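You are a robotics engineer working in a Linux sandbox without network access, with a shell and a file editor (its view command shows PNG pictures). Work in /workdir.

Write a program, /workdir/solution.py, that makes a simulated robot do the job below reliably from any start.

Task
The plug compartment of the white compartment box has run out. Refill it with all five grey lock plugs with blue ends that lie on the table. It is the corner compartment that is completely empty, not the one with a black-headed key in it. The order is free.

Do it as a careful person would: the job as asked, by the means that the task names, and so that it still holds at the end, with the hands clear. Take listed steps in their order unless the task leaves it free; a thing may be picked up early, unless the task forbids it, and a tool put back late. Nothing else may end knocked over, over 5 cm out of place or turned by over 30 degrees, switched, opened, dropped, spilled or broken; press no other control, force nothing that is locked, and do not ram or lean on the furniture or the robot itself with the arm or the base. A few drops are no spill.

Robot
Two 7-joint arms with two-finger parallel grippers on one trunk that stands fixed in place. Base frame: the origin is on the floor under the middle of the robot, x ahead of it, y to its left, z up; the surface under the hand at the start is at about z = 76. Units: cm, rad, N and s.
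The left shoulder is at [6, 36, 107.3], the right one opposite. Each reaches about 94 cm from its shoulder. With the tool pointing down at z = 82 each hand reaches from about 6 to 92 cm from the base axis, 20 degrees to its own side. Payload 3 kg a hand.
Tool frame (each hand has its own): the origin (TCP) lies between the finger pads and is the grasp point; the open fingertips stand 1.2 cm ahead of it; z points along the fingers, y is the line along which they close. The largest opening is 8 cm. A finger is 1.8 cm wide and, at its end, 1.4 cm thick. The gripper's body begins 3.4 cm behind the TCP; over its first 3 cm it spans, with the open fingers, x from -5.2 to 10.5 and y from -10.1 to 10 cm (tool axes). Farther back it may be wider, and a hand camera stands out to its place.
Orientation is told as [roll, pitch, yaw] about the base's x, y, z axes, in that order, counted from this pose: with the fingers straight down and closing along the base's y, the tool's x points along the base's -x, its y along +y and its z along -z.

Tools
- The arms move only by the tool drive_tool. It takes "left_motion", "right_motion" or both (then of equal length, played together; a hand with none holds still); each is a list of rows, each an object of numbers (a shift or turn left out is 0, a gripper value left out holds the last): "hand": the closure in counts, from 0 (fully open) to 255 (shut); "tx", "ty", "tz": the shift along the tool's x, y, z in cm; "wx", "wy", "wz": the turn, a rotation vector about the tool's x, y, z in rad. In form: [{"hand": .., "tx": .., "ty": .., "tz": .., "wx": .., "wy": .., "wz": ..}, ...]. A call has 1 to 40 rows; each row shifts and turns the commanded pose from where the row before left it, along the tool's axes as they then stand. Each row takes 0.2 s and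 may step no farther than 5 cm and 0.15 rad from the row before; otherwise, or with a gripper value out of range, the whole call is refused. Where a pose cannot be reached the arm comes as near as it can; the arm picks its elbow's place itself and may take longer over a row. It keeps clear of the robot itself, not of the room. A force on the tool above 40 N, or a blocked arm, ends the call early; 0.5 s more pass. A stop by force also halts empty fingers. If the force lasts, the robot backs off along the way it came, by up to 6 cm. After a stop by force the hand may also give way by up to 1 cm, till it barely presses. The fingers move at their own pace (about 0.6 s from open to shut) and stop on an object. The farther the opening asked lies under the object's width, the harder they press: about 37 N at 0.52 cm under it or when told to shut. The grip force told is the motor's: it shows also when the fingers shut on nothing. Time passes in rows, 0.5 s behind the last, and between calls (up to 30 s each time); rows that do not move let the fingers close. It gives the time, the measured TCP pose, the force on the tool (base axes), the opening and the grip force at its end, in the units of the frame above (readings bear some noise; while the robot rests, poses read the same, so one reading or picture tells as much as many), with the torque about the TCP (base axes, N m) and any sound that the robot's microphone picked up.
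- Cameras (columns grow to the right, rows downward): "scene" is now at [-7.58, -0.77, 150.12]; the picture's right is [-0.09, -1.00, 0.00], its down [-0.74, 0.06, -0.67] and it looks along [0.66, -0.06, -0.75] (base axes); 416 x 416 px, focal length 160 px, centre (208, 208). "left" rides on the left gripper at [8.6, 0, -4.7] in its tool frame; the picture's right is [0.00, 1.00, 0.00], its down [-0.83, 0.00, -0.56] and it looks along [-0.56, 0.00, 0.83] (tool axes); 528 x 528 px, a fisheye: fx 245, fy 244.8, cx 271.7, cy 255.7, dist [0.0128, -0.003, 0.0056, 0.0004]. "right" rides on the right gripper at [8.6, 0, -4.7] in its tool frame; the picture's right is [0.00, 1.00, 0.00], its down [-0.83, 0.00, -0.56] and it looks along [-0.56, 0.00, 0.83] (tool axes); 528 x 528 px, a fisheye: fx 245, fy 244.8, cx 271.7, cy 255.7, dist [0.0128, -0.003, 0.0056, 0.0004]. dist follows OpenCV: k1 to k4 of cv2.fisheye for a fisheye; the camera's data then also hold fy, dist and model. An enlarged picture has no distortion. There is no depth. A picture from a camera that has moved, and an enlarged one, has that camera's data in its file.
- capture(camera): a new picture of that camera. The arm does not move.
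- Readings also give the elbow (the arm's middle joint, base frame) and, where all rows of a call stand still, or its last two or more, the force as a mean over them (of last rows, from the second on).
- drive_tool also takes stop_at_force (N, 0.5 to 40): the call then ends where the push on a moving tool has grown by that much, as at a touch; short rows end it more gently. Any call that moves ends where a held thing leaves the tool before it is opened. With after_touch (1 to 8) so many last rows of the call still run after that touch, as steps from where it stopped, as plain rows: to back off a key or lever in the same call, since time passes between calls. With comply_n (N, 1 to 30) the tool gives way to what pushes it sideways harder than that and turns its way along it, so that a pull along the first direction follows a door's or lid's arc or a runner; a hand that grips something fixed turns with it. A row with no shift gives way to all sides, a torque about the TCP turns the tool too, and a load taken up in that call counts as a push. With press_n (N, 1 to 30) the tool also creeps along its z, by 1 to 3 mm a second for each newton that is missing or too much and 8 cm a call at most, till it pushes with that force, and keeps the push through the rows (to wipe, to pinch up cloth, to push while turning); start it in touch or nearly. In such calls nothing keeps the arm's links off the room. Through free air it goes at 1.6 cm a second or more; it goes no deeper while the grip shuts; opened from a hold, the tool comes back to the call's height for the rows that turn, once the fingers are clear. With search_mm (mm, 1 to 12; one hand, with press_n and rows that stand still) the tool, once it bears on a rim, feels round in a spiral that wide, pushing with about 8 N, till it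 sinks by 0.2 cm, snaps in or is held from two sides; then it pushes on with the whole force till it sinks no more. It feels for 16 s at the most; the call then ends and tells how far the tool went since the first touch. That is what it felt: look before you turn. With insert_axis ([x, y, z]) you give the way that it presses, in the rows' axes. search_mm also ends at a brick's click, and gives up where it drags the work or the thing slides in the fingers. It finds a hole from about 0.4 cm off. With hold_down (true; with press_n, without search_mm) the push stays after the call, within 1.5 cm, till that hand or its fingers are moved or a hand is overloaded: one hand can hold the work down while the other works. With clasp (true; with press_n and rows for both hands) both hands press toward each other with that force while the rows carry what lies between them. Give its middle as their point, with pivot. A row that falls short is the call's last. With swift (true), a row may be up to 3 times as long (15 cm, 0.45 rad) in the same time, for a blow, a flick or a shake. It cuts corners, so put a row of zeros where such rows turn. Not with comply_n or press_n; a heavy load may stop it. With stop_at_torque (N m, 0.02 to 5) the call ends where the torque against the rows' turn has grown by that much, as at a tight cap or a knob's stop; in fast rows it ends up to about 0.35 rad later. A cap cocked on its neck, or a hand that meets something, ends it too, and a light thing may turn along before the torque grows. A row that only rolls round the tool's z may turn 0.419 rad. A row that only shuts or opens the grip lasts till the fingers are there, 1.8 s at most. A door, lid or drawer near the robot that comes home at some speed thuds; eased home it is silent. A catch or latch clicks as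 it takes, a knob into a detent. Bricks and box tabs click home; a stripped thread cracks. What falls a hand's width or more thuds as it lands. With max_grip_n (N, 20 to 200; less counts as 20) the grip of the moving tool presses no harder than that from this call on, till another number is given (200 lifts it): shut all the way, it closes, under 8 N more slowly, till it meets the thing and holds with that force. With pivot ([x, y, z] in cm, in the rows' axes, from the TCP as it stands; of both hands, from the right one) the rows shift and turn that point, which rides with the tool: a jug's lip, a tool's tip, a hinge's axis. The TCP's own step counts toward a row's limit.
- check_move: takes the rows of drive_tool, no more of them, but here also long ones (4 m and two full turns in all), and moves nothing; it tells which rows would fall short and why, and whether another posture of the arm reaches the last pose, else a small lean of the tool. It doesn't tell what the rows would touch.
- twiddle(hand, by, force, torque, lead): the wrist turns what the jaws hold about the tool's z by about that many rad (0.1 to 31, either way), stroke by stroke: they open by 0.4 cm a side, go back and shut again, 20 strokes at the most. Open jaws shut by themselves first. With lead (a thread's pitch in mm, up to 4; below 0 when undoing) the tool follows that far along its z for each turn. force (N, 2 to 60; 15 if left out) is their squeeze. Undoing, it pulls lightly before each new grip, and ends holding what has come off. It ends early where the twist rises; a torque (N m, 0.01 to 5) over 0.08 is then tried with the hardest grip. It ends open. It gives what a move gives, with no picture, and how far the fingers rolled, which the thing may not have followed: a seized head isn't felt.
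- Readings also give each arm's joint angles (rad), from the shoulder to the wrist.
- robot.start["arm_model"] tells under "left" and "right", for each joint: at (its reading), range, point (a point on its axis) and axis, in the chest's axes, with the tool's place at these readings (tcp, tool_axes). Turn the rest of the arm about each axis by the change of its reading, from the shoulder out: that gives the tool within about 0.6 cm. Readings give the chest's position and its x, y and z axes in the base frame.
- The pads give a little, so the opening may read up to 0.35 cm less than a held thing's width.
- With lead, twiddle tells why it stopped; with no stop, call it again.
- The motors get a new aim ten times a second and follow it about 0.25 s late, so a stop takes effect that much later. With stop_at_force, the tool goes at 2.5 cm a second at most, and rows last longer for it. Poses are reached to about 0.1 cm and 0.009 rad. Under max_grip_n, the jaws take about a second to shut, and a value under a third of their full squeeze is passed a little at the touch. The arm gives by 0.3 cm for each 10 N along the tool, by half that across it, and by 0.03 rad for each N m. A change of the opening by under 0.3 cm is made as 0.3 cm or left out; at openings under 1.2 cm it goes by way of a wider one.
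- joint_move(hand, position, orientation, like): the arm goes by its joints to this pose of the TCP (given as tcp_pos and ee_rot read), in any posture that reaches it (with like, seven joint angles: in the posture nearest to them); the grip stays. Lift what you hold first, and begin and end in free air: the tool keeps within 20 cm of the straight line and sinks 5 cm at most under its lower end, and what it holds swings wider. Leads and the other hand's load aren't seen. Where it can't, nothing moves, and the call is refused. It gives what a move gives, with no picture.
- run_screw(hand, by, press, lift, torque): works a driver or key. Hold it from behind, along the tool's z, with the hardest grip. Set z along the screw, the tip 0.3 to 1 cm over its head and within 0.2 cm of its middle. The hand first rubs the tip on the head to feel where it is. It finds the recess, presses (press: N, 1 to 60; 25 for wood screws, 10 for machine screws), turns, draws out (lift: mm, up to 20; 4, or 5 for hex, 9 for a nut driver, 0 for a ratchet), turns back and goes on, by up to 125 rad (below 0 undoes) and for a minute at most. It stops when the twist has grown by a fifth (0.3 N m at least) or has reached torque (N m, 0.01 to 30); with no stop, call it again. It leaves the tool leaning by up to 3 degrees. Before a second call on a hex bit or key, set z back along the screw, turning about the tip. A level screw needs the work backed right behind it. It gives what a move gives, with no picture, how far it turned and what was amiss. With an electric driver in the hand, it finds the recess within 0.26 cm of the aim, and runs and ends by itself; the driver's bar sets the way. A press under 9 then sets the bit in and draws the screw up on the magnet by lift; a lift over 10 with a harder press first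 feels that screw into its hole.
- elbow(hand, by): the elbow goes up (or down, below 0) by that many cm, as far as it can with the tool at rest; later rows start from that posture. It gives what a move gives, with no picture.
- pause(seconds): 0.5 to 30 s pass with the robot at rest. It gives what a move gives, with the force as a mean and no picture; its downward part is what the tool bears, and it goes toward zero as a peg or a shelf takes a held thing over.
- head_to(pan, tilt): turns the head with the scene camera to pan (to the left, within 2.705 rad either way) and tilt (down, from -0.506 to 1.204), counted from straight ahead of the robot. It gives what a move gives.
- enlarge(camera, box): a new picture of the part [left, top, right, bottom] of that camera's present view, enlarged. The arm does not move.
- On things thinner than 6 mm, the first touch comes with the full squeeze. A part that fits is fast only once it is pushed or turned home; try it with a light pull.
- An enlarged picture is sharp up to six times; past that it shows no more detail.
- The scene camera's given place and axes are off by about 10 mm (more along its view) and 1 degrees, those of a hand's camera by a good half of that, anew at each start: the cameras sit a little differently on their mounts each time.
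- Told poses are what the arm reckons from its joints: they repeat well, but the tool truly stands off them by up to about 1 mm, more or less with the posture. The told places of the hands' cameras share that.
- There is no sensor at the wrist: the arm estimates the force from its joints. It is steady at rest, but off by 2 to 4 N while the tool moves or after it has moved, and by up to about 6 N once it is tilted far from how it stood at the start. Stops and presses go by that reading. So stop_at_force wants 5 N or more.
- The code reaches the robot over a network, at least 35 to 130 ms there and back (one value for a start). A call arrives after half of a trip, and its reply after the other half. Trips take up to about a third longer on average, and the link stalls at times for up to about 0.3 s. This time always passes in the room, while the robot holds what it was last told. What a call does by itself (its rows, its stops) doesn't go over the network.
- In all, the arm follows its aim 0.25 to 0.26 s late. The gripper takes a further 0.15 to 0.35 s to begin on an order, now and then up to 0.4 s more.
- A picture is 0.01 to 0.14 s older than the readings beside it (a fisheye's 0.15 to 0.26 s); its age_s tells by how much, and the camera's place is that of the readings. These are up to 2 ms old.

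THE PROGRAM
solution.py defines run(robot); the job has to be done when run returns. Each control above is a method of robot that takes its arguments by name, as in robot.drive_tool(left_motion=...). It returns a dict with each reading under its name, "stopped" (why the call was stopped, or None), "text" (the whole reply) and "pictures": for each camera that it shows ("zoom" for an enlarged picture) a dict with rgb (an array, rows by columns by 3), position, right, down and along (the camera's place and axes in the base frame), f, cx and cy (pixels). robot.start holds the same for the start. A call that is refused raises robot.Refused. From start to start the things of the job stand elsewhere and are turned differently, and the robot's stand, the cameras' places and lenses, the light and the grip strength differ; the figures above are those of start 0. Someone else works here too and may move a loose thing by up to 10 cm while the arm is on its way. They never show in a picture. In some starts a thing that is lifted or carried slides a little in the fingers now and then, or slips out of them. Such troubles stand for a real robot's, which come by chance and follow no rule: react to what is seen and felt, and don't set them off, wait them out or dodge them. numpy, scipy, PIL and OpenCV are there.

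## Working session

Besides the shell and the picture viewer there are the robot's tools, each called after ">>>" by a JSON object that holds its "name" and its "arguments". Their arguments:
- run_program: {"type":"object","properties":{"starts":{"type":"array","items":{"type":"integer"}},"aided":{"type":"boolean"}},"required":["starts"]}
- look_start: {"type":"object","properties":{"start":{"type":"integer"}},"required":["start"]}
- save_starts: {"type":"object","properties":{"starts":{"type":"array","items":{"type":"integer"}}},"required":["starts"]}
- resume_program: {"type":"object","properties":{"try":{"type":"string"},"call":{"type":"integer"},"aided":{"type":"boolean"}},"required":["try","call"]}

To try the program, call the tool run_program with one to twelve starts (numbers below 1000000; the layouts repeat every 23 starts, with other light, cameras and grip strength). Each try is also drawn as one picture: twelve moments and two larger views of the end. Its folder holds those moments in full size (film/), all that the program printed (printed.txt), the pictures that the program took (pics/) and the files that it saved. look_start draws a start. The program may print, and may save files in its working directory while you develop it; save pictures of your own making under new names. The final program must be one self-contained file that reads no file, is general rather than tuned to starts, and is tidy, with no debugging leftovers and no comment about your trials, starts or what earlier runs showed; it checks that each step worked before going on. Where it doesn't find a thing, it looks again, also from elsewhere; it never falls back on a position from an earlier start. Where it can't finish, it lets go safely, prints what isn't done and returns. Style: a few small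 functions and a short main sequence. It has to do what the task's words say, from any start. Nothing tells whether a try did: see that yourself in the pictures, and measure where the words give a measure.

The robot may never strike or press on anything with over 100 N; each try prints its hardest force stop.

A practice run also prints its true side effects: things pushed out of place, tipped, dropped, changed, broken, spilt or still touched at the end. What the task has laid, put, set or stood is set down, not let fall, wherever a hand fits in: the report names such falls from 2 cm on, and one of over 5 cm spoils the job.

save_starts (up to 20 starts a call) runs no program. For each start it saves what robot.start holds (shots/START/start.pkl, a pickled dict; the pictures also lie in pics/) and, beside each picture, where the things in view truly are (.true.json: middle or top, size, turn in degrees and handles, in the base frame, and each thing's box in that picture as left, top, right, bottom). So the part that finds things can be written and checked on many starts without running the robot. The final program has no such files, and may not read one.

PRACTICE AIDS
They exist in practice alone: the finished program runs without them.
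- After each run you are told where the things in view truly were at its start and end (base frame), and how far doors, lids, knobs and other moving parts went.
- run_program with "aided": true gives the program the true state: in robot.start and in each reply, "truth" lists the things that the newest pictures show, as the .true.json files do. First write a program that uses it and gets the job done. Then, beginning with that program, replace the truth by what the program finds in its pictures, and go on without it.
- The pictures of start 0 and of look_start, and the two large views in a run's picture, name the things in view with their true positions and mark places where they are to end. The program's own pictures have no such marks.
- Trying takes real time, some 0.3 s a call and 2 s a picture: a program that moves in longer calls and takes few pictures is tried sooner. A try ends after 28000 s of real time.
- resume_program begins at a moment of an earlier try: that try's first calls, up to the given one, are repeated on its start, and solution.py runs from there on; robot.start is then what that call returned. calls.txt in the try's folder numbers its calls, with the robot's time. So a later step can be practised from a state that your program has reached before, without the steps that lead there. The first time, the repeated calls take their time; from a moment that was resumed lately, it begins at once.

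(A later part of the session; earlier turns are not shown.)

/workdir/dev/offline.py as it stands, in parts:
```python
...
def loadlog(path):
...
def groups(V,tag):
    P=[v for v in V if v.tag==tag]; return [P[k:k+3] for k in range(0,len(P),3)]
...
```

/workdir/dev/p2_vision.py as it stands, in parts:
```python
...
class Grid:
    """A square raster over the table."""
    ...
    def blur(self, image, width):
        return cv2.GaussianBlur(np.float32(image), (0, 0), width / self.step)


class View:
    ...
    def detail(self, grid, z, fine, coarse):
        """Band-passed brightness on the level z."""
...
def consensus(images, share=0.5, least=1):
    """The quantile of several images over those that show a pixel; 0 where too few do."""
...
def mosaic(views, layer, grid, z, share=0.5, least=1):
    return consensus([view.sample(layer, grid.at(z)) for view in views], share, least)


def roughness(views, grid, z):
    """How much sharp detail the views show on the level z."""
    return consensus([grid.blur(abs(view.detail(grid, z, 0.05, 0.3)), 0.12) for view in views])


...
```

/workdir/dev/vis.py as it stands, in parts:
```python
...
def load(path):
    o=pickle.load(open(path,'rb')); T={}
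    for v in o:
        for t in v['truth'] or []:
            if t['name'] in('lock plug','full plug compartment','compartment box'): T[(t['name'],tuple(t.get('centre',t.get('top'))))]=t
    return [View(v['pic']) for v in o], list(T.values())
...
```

View /tmp/m2.png

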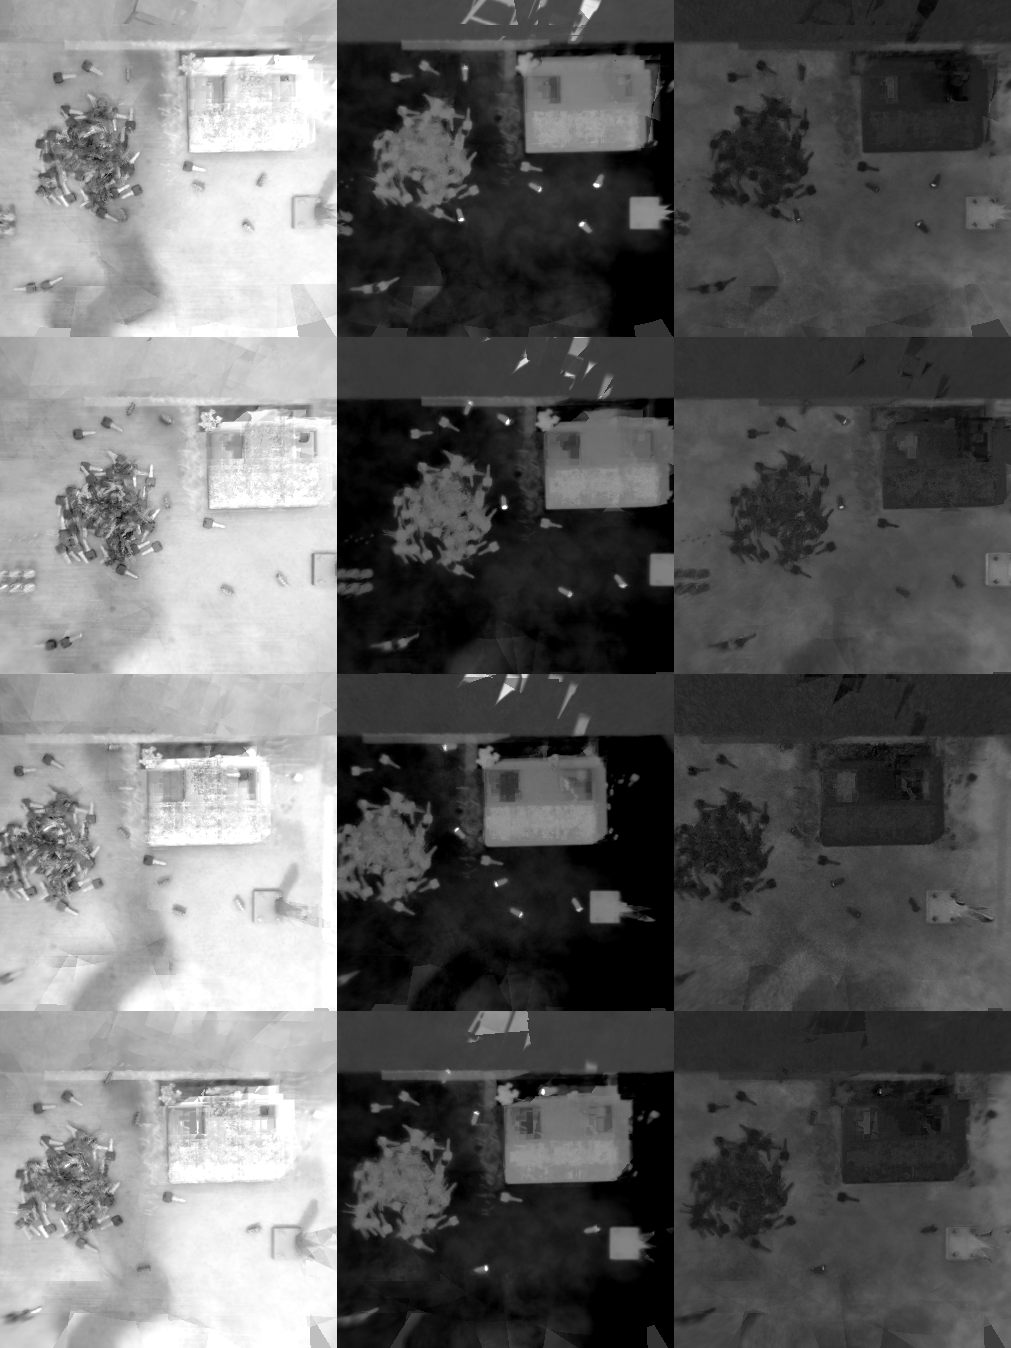

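```bash
cd /workdir/dev; cat > m3.py <<'E'
from offline import *
import sys
logs=['../runs/005_start1/survey.pkl','../runs/006_start7/survey.pkl','../runs/006_start19/survey.pkl','../runs/007_start22/log.pkl','../runs/007_start8/log.pkl','../runs/007_start5/log.pkl']
ims=[]
for f in logs:
    V,Sv=loadlog(f)
    t=time.time()
    g=Grid([68,14],50,0.3)
    H=np.zeros(g.xy.shape[:2],np.float32); alive=np.ones_like(H,bool)
    for h in np.arange(0.5,14,0.7):
        solid=mosaic(Sv,'cold',g,76+h,0.1,2)>0.18
        alive=solid&ndimage.binary_dilation(alive,iterations=2)
        H[alive]=h+0.35
    print(time.time()-t)
    im=cv2.applyColorMap(np.clip(H/14*255,0,255).astype(np.uint8)[::-1,::-1],cv2.COLORMAP_TURBO)
    ims.append(cv2.resize(im,None,fx=1.3,fy=1.3,interpolation=cv2.INTER_NEAREST))
bar=cv2.applyColorMap(np.tile(np.linspace(0,255,ims[0].shape[1]*3).astype(np.uint8),(14,1)),cv2.COLORMAP_TURBO)
cv2.imwrite('/tmp/m2.png',np.vstack([np.hstack(ims[:3]),np.hstack(ims[3:]),bar]))
E
python3 m3.py
```

```text
0.982450008392334
1.0538365840911865
1.088918924331665
1.0404655933380127
0.9558854103088379
0.9401936531066895
```

View /tmp/m2.png

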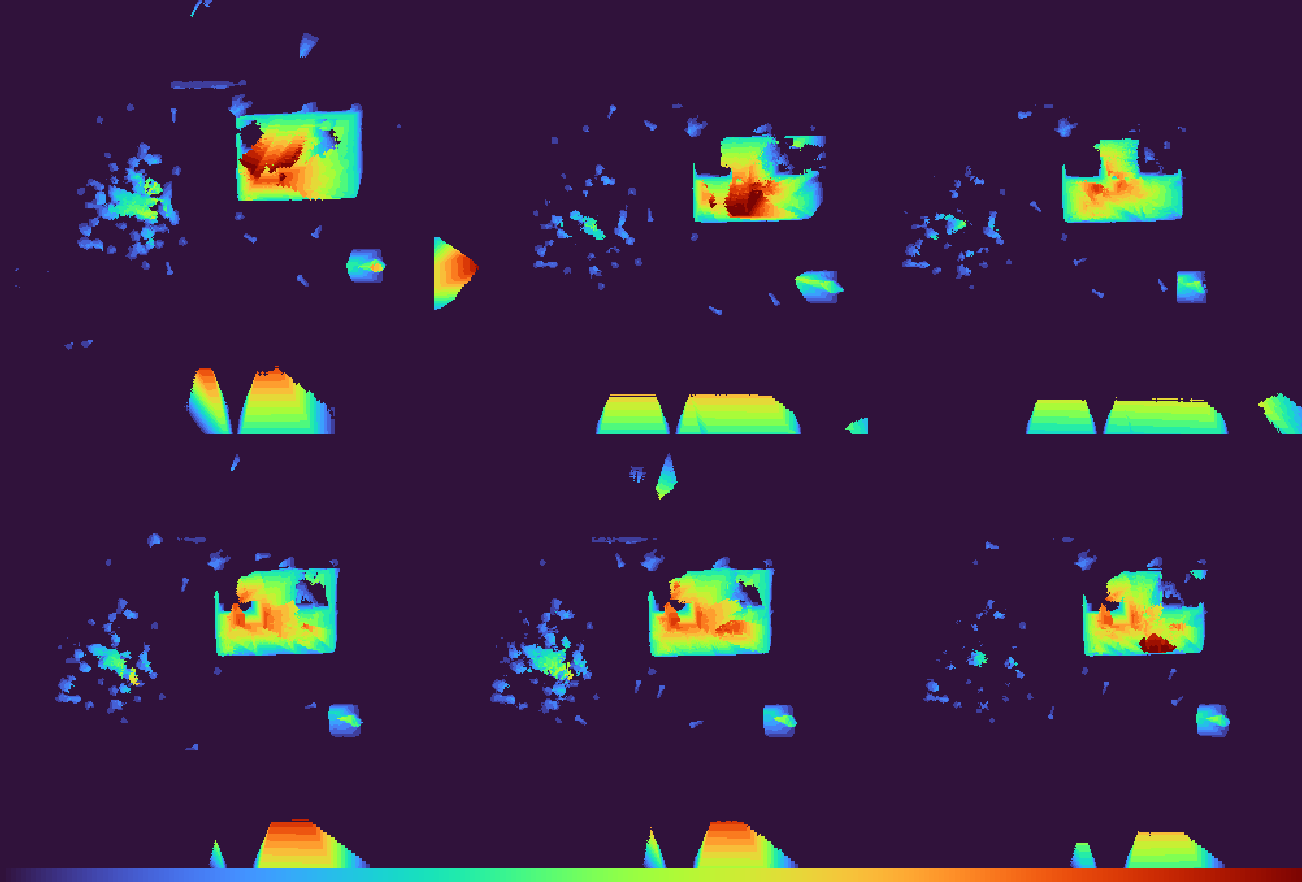

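```bash
cd /workdir/dev; cat > m3.py <<'E'
from offline import *
import sys
logs=['../runs/005_start1/survey.pkl','../runs/006_start7/survey.pkl','../runs/006_start19/survey.pkl','../runs/007_start22/log.pkl','../runs/007_start8/log.pkl','../runs/007_start5/log.pkl']
ims=[]
for f in logs:
    V,Sv=loadlog(f)
    t=time.time()
    g=Grid([70,14],40,0.3)
    H=np.zeros(g.xy.shape[:2],np.float32); alive=np.ones_like(H,bool)
    for h in np.arange(0.5,14,0.7):
        solid=g.blur(mosaic(Sv,'cold',g,76+h,0.2,2),0.25)>0.15
        alive=solid&ndimage.binary_dilation(alive,iterations=2)
        H[alive]=h+0.35
    im=cv2.applyColorMap(np.clip(H/14*255,0,255).astype(np.uint8)[::-1,::-1],cv2.COLORMAP_TURBO)
    ims.append(cv2.resize(im,None,fx=1.6,fy=1.6,interpolation=cv2.INTER_NEAREST))
bar=cv2.applyColorMap(np.tile(np.linspace(0,255,ims[0].shape[1]*3).astype(np.uint8),(14,1)),cv2.COLORMAP_TURBO)
cv2.imwrite('/tmp/m2.png',np.vstack([np.hstack(ims[:3]),np.hstack(ims[3:]),bar]))
V,Sv=loadlog('../runs/007_start22/log.pkl')
P=[v for v in V if v.tag=='plug'][3:6]+[v for v in V if v.tag=='hover'][1:2]
cv2.imwrite('/tmp/m3.png',np.vstack([np.hstack([v.picture['rgb'][...,::-1] for v in P[:2]]),np.hstack([v.picture['rgb'][...,::-1] for v in P[2:]])]))
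E
python3 m3.py
```

```text
(no output)
```

View /tmp/m2.png

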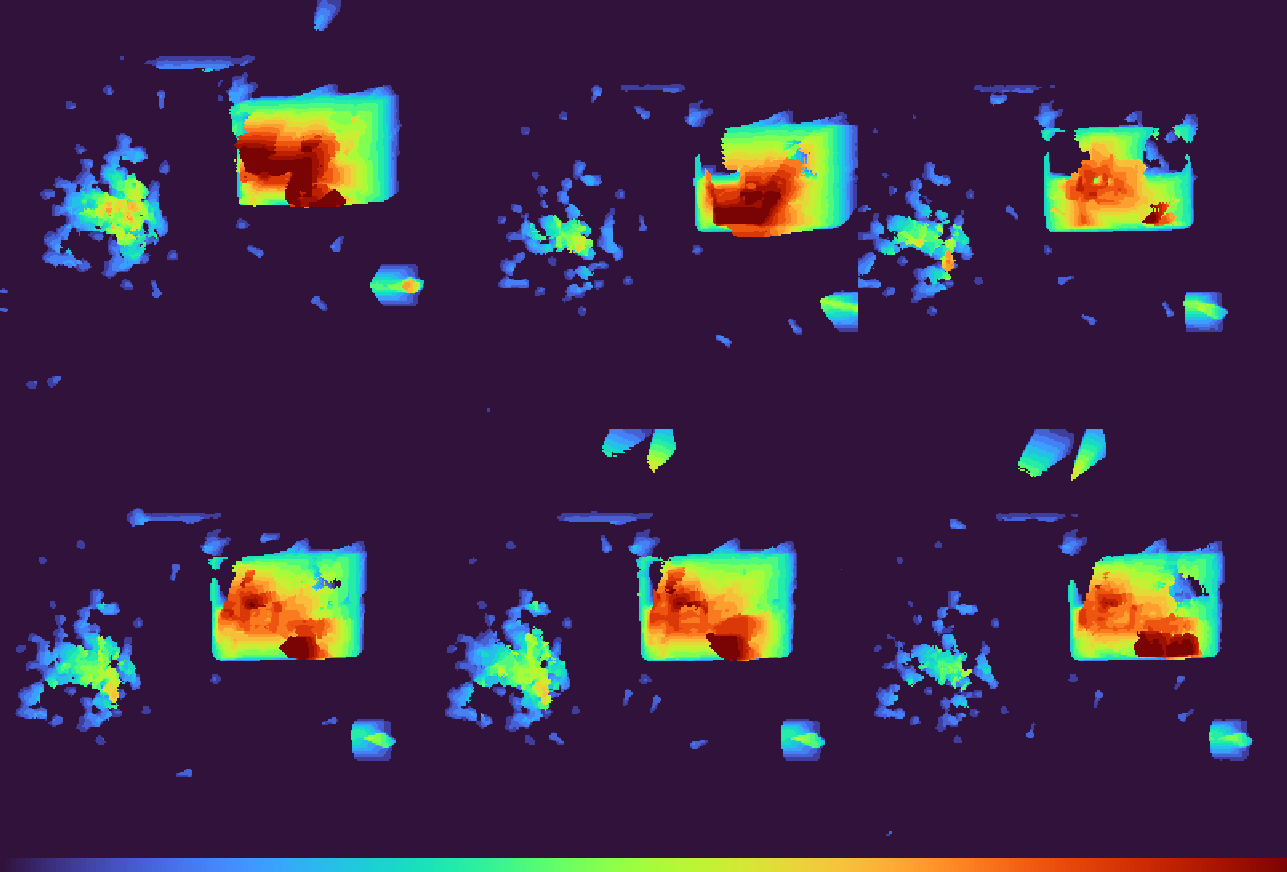

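View /tmp/m3.png

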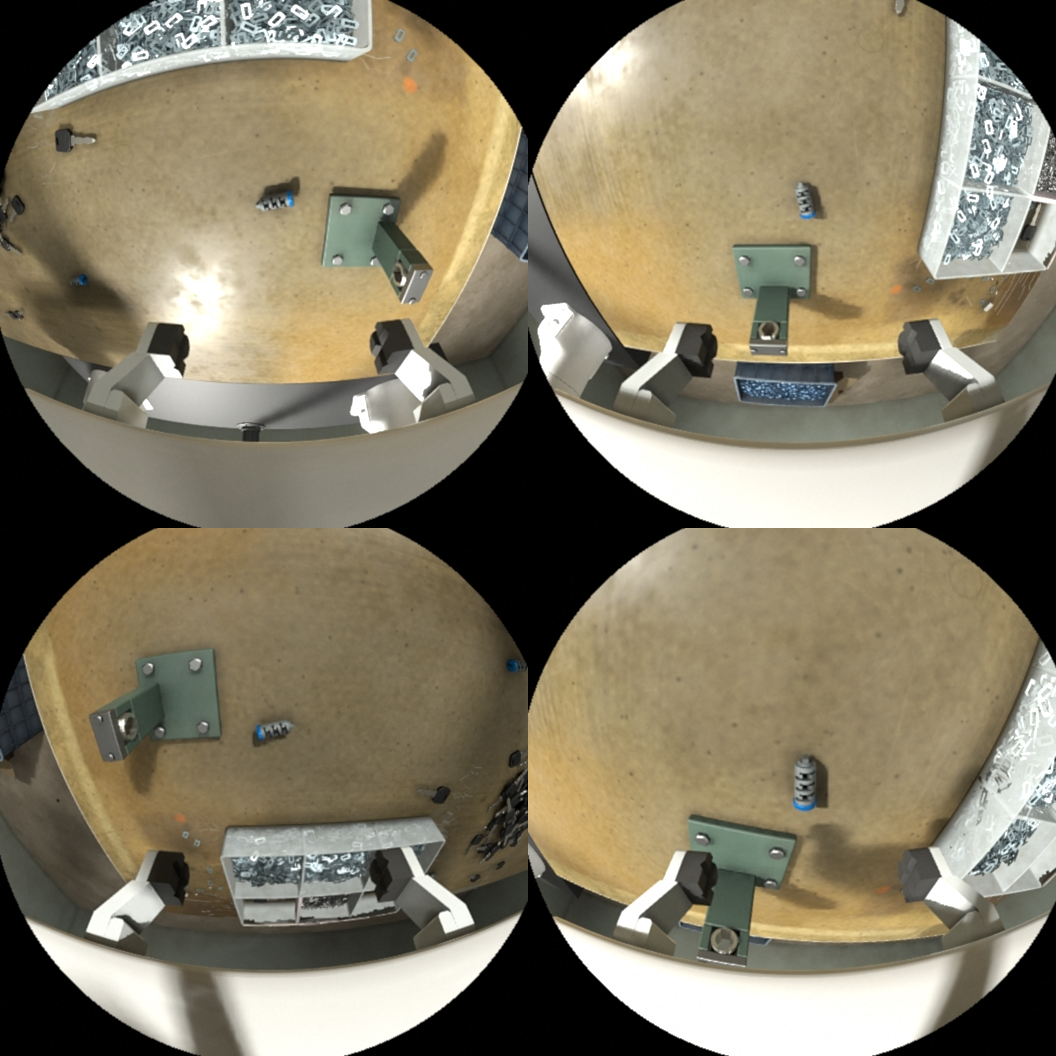

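```bash
cd /workdir/dev; cat > m4.py <<'E'
from offline import *
ims=[]
def n(a,lo,hi): return np.clip((a-lo)/(hi-lo)*255,0,255).astype(np.uint8)[::-1,::-1]
def panel(vs,c,z):
    g=Grid(np.array(c),6.5,0.07)
    L=mosaic(vs,'light',g,z); C=mosaic(vs,'cold',g,z); C0=mosaic(vs,'cold',g,z,0); R=roughness(vs,g,z)
    R0=consensus([g.blur(abs(v.detail(g,z,0.05,0.3)),0.2) for v in vs],0)
    return np.vstack([n(L,-1.5,0.7),n(C,0,0.5),n(C0,0,0.5),n(R,0,0.12),n(R0,0,0.12)])
V,Sv=loadlog('../runs/007_start8/log.pkl')
G=groups(V,'plug'); ims.append(panel(G[1],[51.9,30],76.45))
B=groups(V,'box')
cc=[t for t in B[0][0].truth if t['name']=='full plug compartment'][0]['top']
ims+= [panel(B[k],cc,76.95) for k in (1,2)]
V,Sv=loadlog('../runs/007_start22/log.pkl')
G=groups(V,'plug'); ims.append(panel(G[0],[93.3,29],76.45));ims.append(panel(G[3],[83.1,21.7],76.45))
B=groups(V,'box')
cc=[t for t in B[0][0].truth if t['name']=='full plug compartment'][0]['top']
ims+= [panel(B[k],cc,76.95) for k in (0,3)]
cv2.imwrite('/tmp/m2.png',np.hstack(ims))
E
python3 m4.py; cd ..; python3 -c "
import pickle
for i in range(23):
    s=pickle.load(open(f'shots/{i}/start.pkl','rb')); print(i,s['chest position'],s['chest axes'][0],s['left_tcp_pos'],s['right_tcp_pos'])
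print(s.keys())
"
```

```text
0 [0.02, 0.02, 107.3] [1.0, 0.0004, 0.0] [50.88, 23.43, 109.14] [55.46, -18.66, 103.77]
1 [0.01, -0.01, 107.31] [1.0, 0.0004, 0.0] [57.71, 39.13, 104.87] [56.64, -15.82, 103.94]
2 [0.0, -0.0, 107.28] [1.0, 0.0, 0.0] [56.0, 30.18, 103.53] [51.83, -16.24, 112.66]
3 [-0.0, 0.01, 107.3] [1.0, 0.0004, 0.0] [46.33, 37.44, 105.46] [47.85, -7.87, 104.88]
4 [0.03, 0.0, 107.31] [1.0, 0.0004, 0.0] [61.27, 28.85, 110.64] [66.52, -21.27, 107.54]
5 [0.01, 0.01, 107.3] [1.0, 0.0, 0.0] [55.81, 39.39, 107.06] [63.2, -11.38, 106.72]
6 [0.01, 0.01, 107.3] [1.0, 0.0, 0.0] [43.24, 32.53, 112.31] [48.29, -4.76, 103.9]
7 [-0.0, -0.01, 107.31] [1.0, 0.0004, 0.0] [52.24, 27.06, 104.91] [58.61, -25.35, 109.62]
8 [0.0, 0.02, 107.3] [1.0, 0.0, 0.0] [42.88, 32.39, 102.79] [40.75, -5.03, 111.22]
9 [0.02, -0.01, 107.3] [1.0, 0.0004, 0.0] [46.26, 26.59, 102.94] [62.22, -11.57, 111.77]
10 [-0.0, -0.0, 107.31] [1.0, 0.0004, 0.0] [48.05, 24.34, 104.6] [58.5, -17.91, 107.58]
11 [0.01, 0.01, 107.3] [1.0, 0.0, 0.0] [24.19, 73.86, 112.19] [55.41, -3.76, 112.34]
12 [0.0, -0.01, 107.3] [1.0, 0.0004, 0.0] [53.73, 40.95, 107.22] [60.72, -12.99, 110.2]
13 [0.01, -0.01, 107.3] [1.0, 0.0, 0.0] [56.87, 28.54, 104.79] [65.84, -14.54, 103.41]
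14 [0.01, 0.0, 107.31] [1.0, 0.0, 0.0] [50.92, 43.14, 109.6] [53.27, -0.9, 109.28]
15 [-0.01, 0.01, 107.29] [1.0, 0.0, 0.0] [53.47, 34.17, 107.06] [60.19, -11.85, 112.19]
16 [-0.01, 0.0, 107.29] [1.0, 0.0004, 0.0] [49.05, 34.61, 112.63] [52.07, -12.04, 102.27]
17 [0.01, 0.02, 107.29] [1.0, 0.0, 0.0] [58.76, 28.37, 104.61] [53.94, -20.24, 108.76]
18 [0.0, 0.01, 107.3] [1.0, 0.0, 0.0] [52.81, 43.29, 105.81] [54.5, -2.88, 110.55]
19 [0.0, -0.01, 107.3] [1.0, 0.0004, 0.0] [52.91, 43.09, 105.21] [62.77, -11.79, 108.31]
20 [0.01, 0.01, 107.29] [1.0, 0.0, 0.0] [55.7, 37.16, 109.59] [61.05, -13.85, 102.74]
21 [0.01, 0.01, 107.29] [1.0, 0.0004, 0.0] [45.45, 30.03, 104.83] [50.83, -18.66, 109.47]
22 [0.01, 0.02, 107.3] [1.0, 0.0, 0.0] [54.69, 32.56, 111.8] [41.04, -59.07, 106.11]
dict_keys(['stopped', 'text', 'clock', 'left_tcp_pos', 'left_ee_rot', 'left_ft_force', 'left_ft_torque', 'left_gripper_width', 'left_finger_force', 'left_joint angles', 'left_elbow', 'right_tcp_pos', 'right_ee_rot', 'right_ft_force', 'right_ft_torque', 'right_gripper_width', 'right_finger_force', 'right_joint angles', 'right_elbow', 'chest position', 'chest axes', 'head pan, tilt', 'pictures', 'arm_model'])
```

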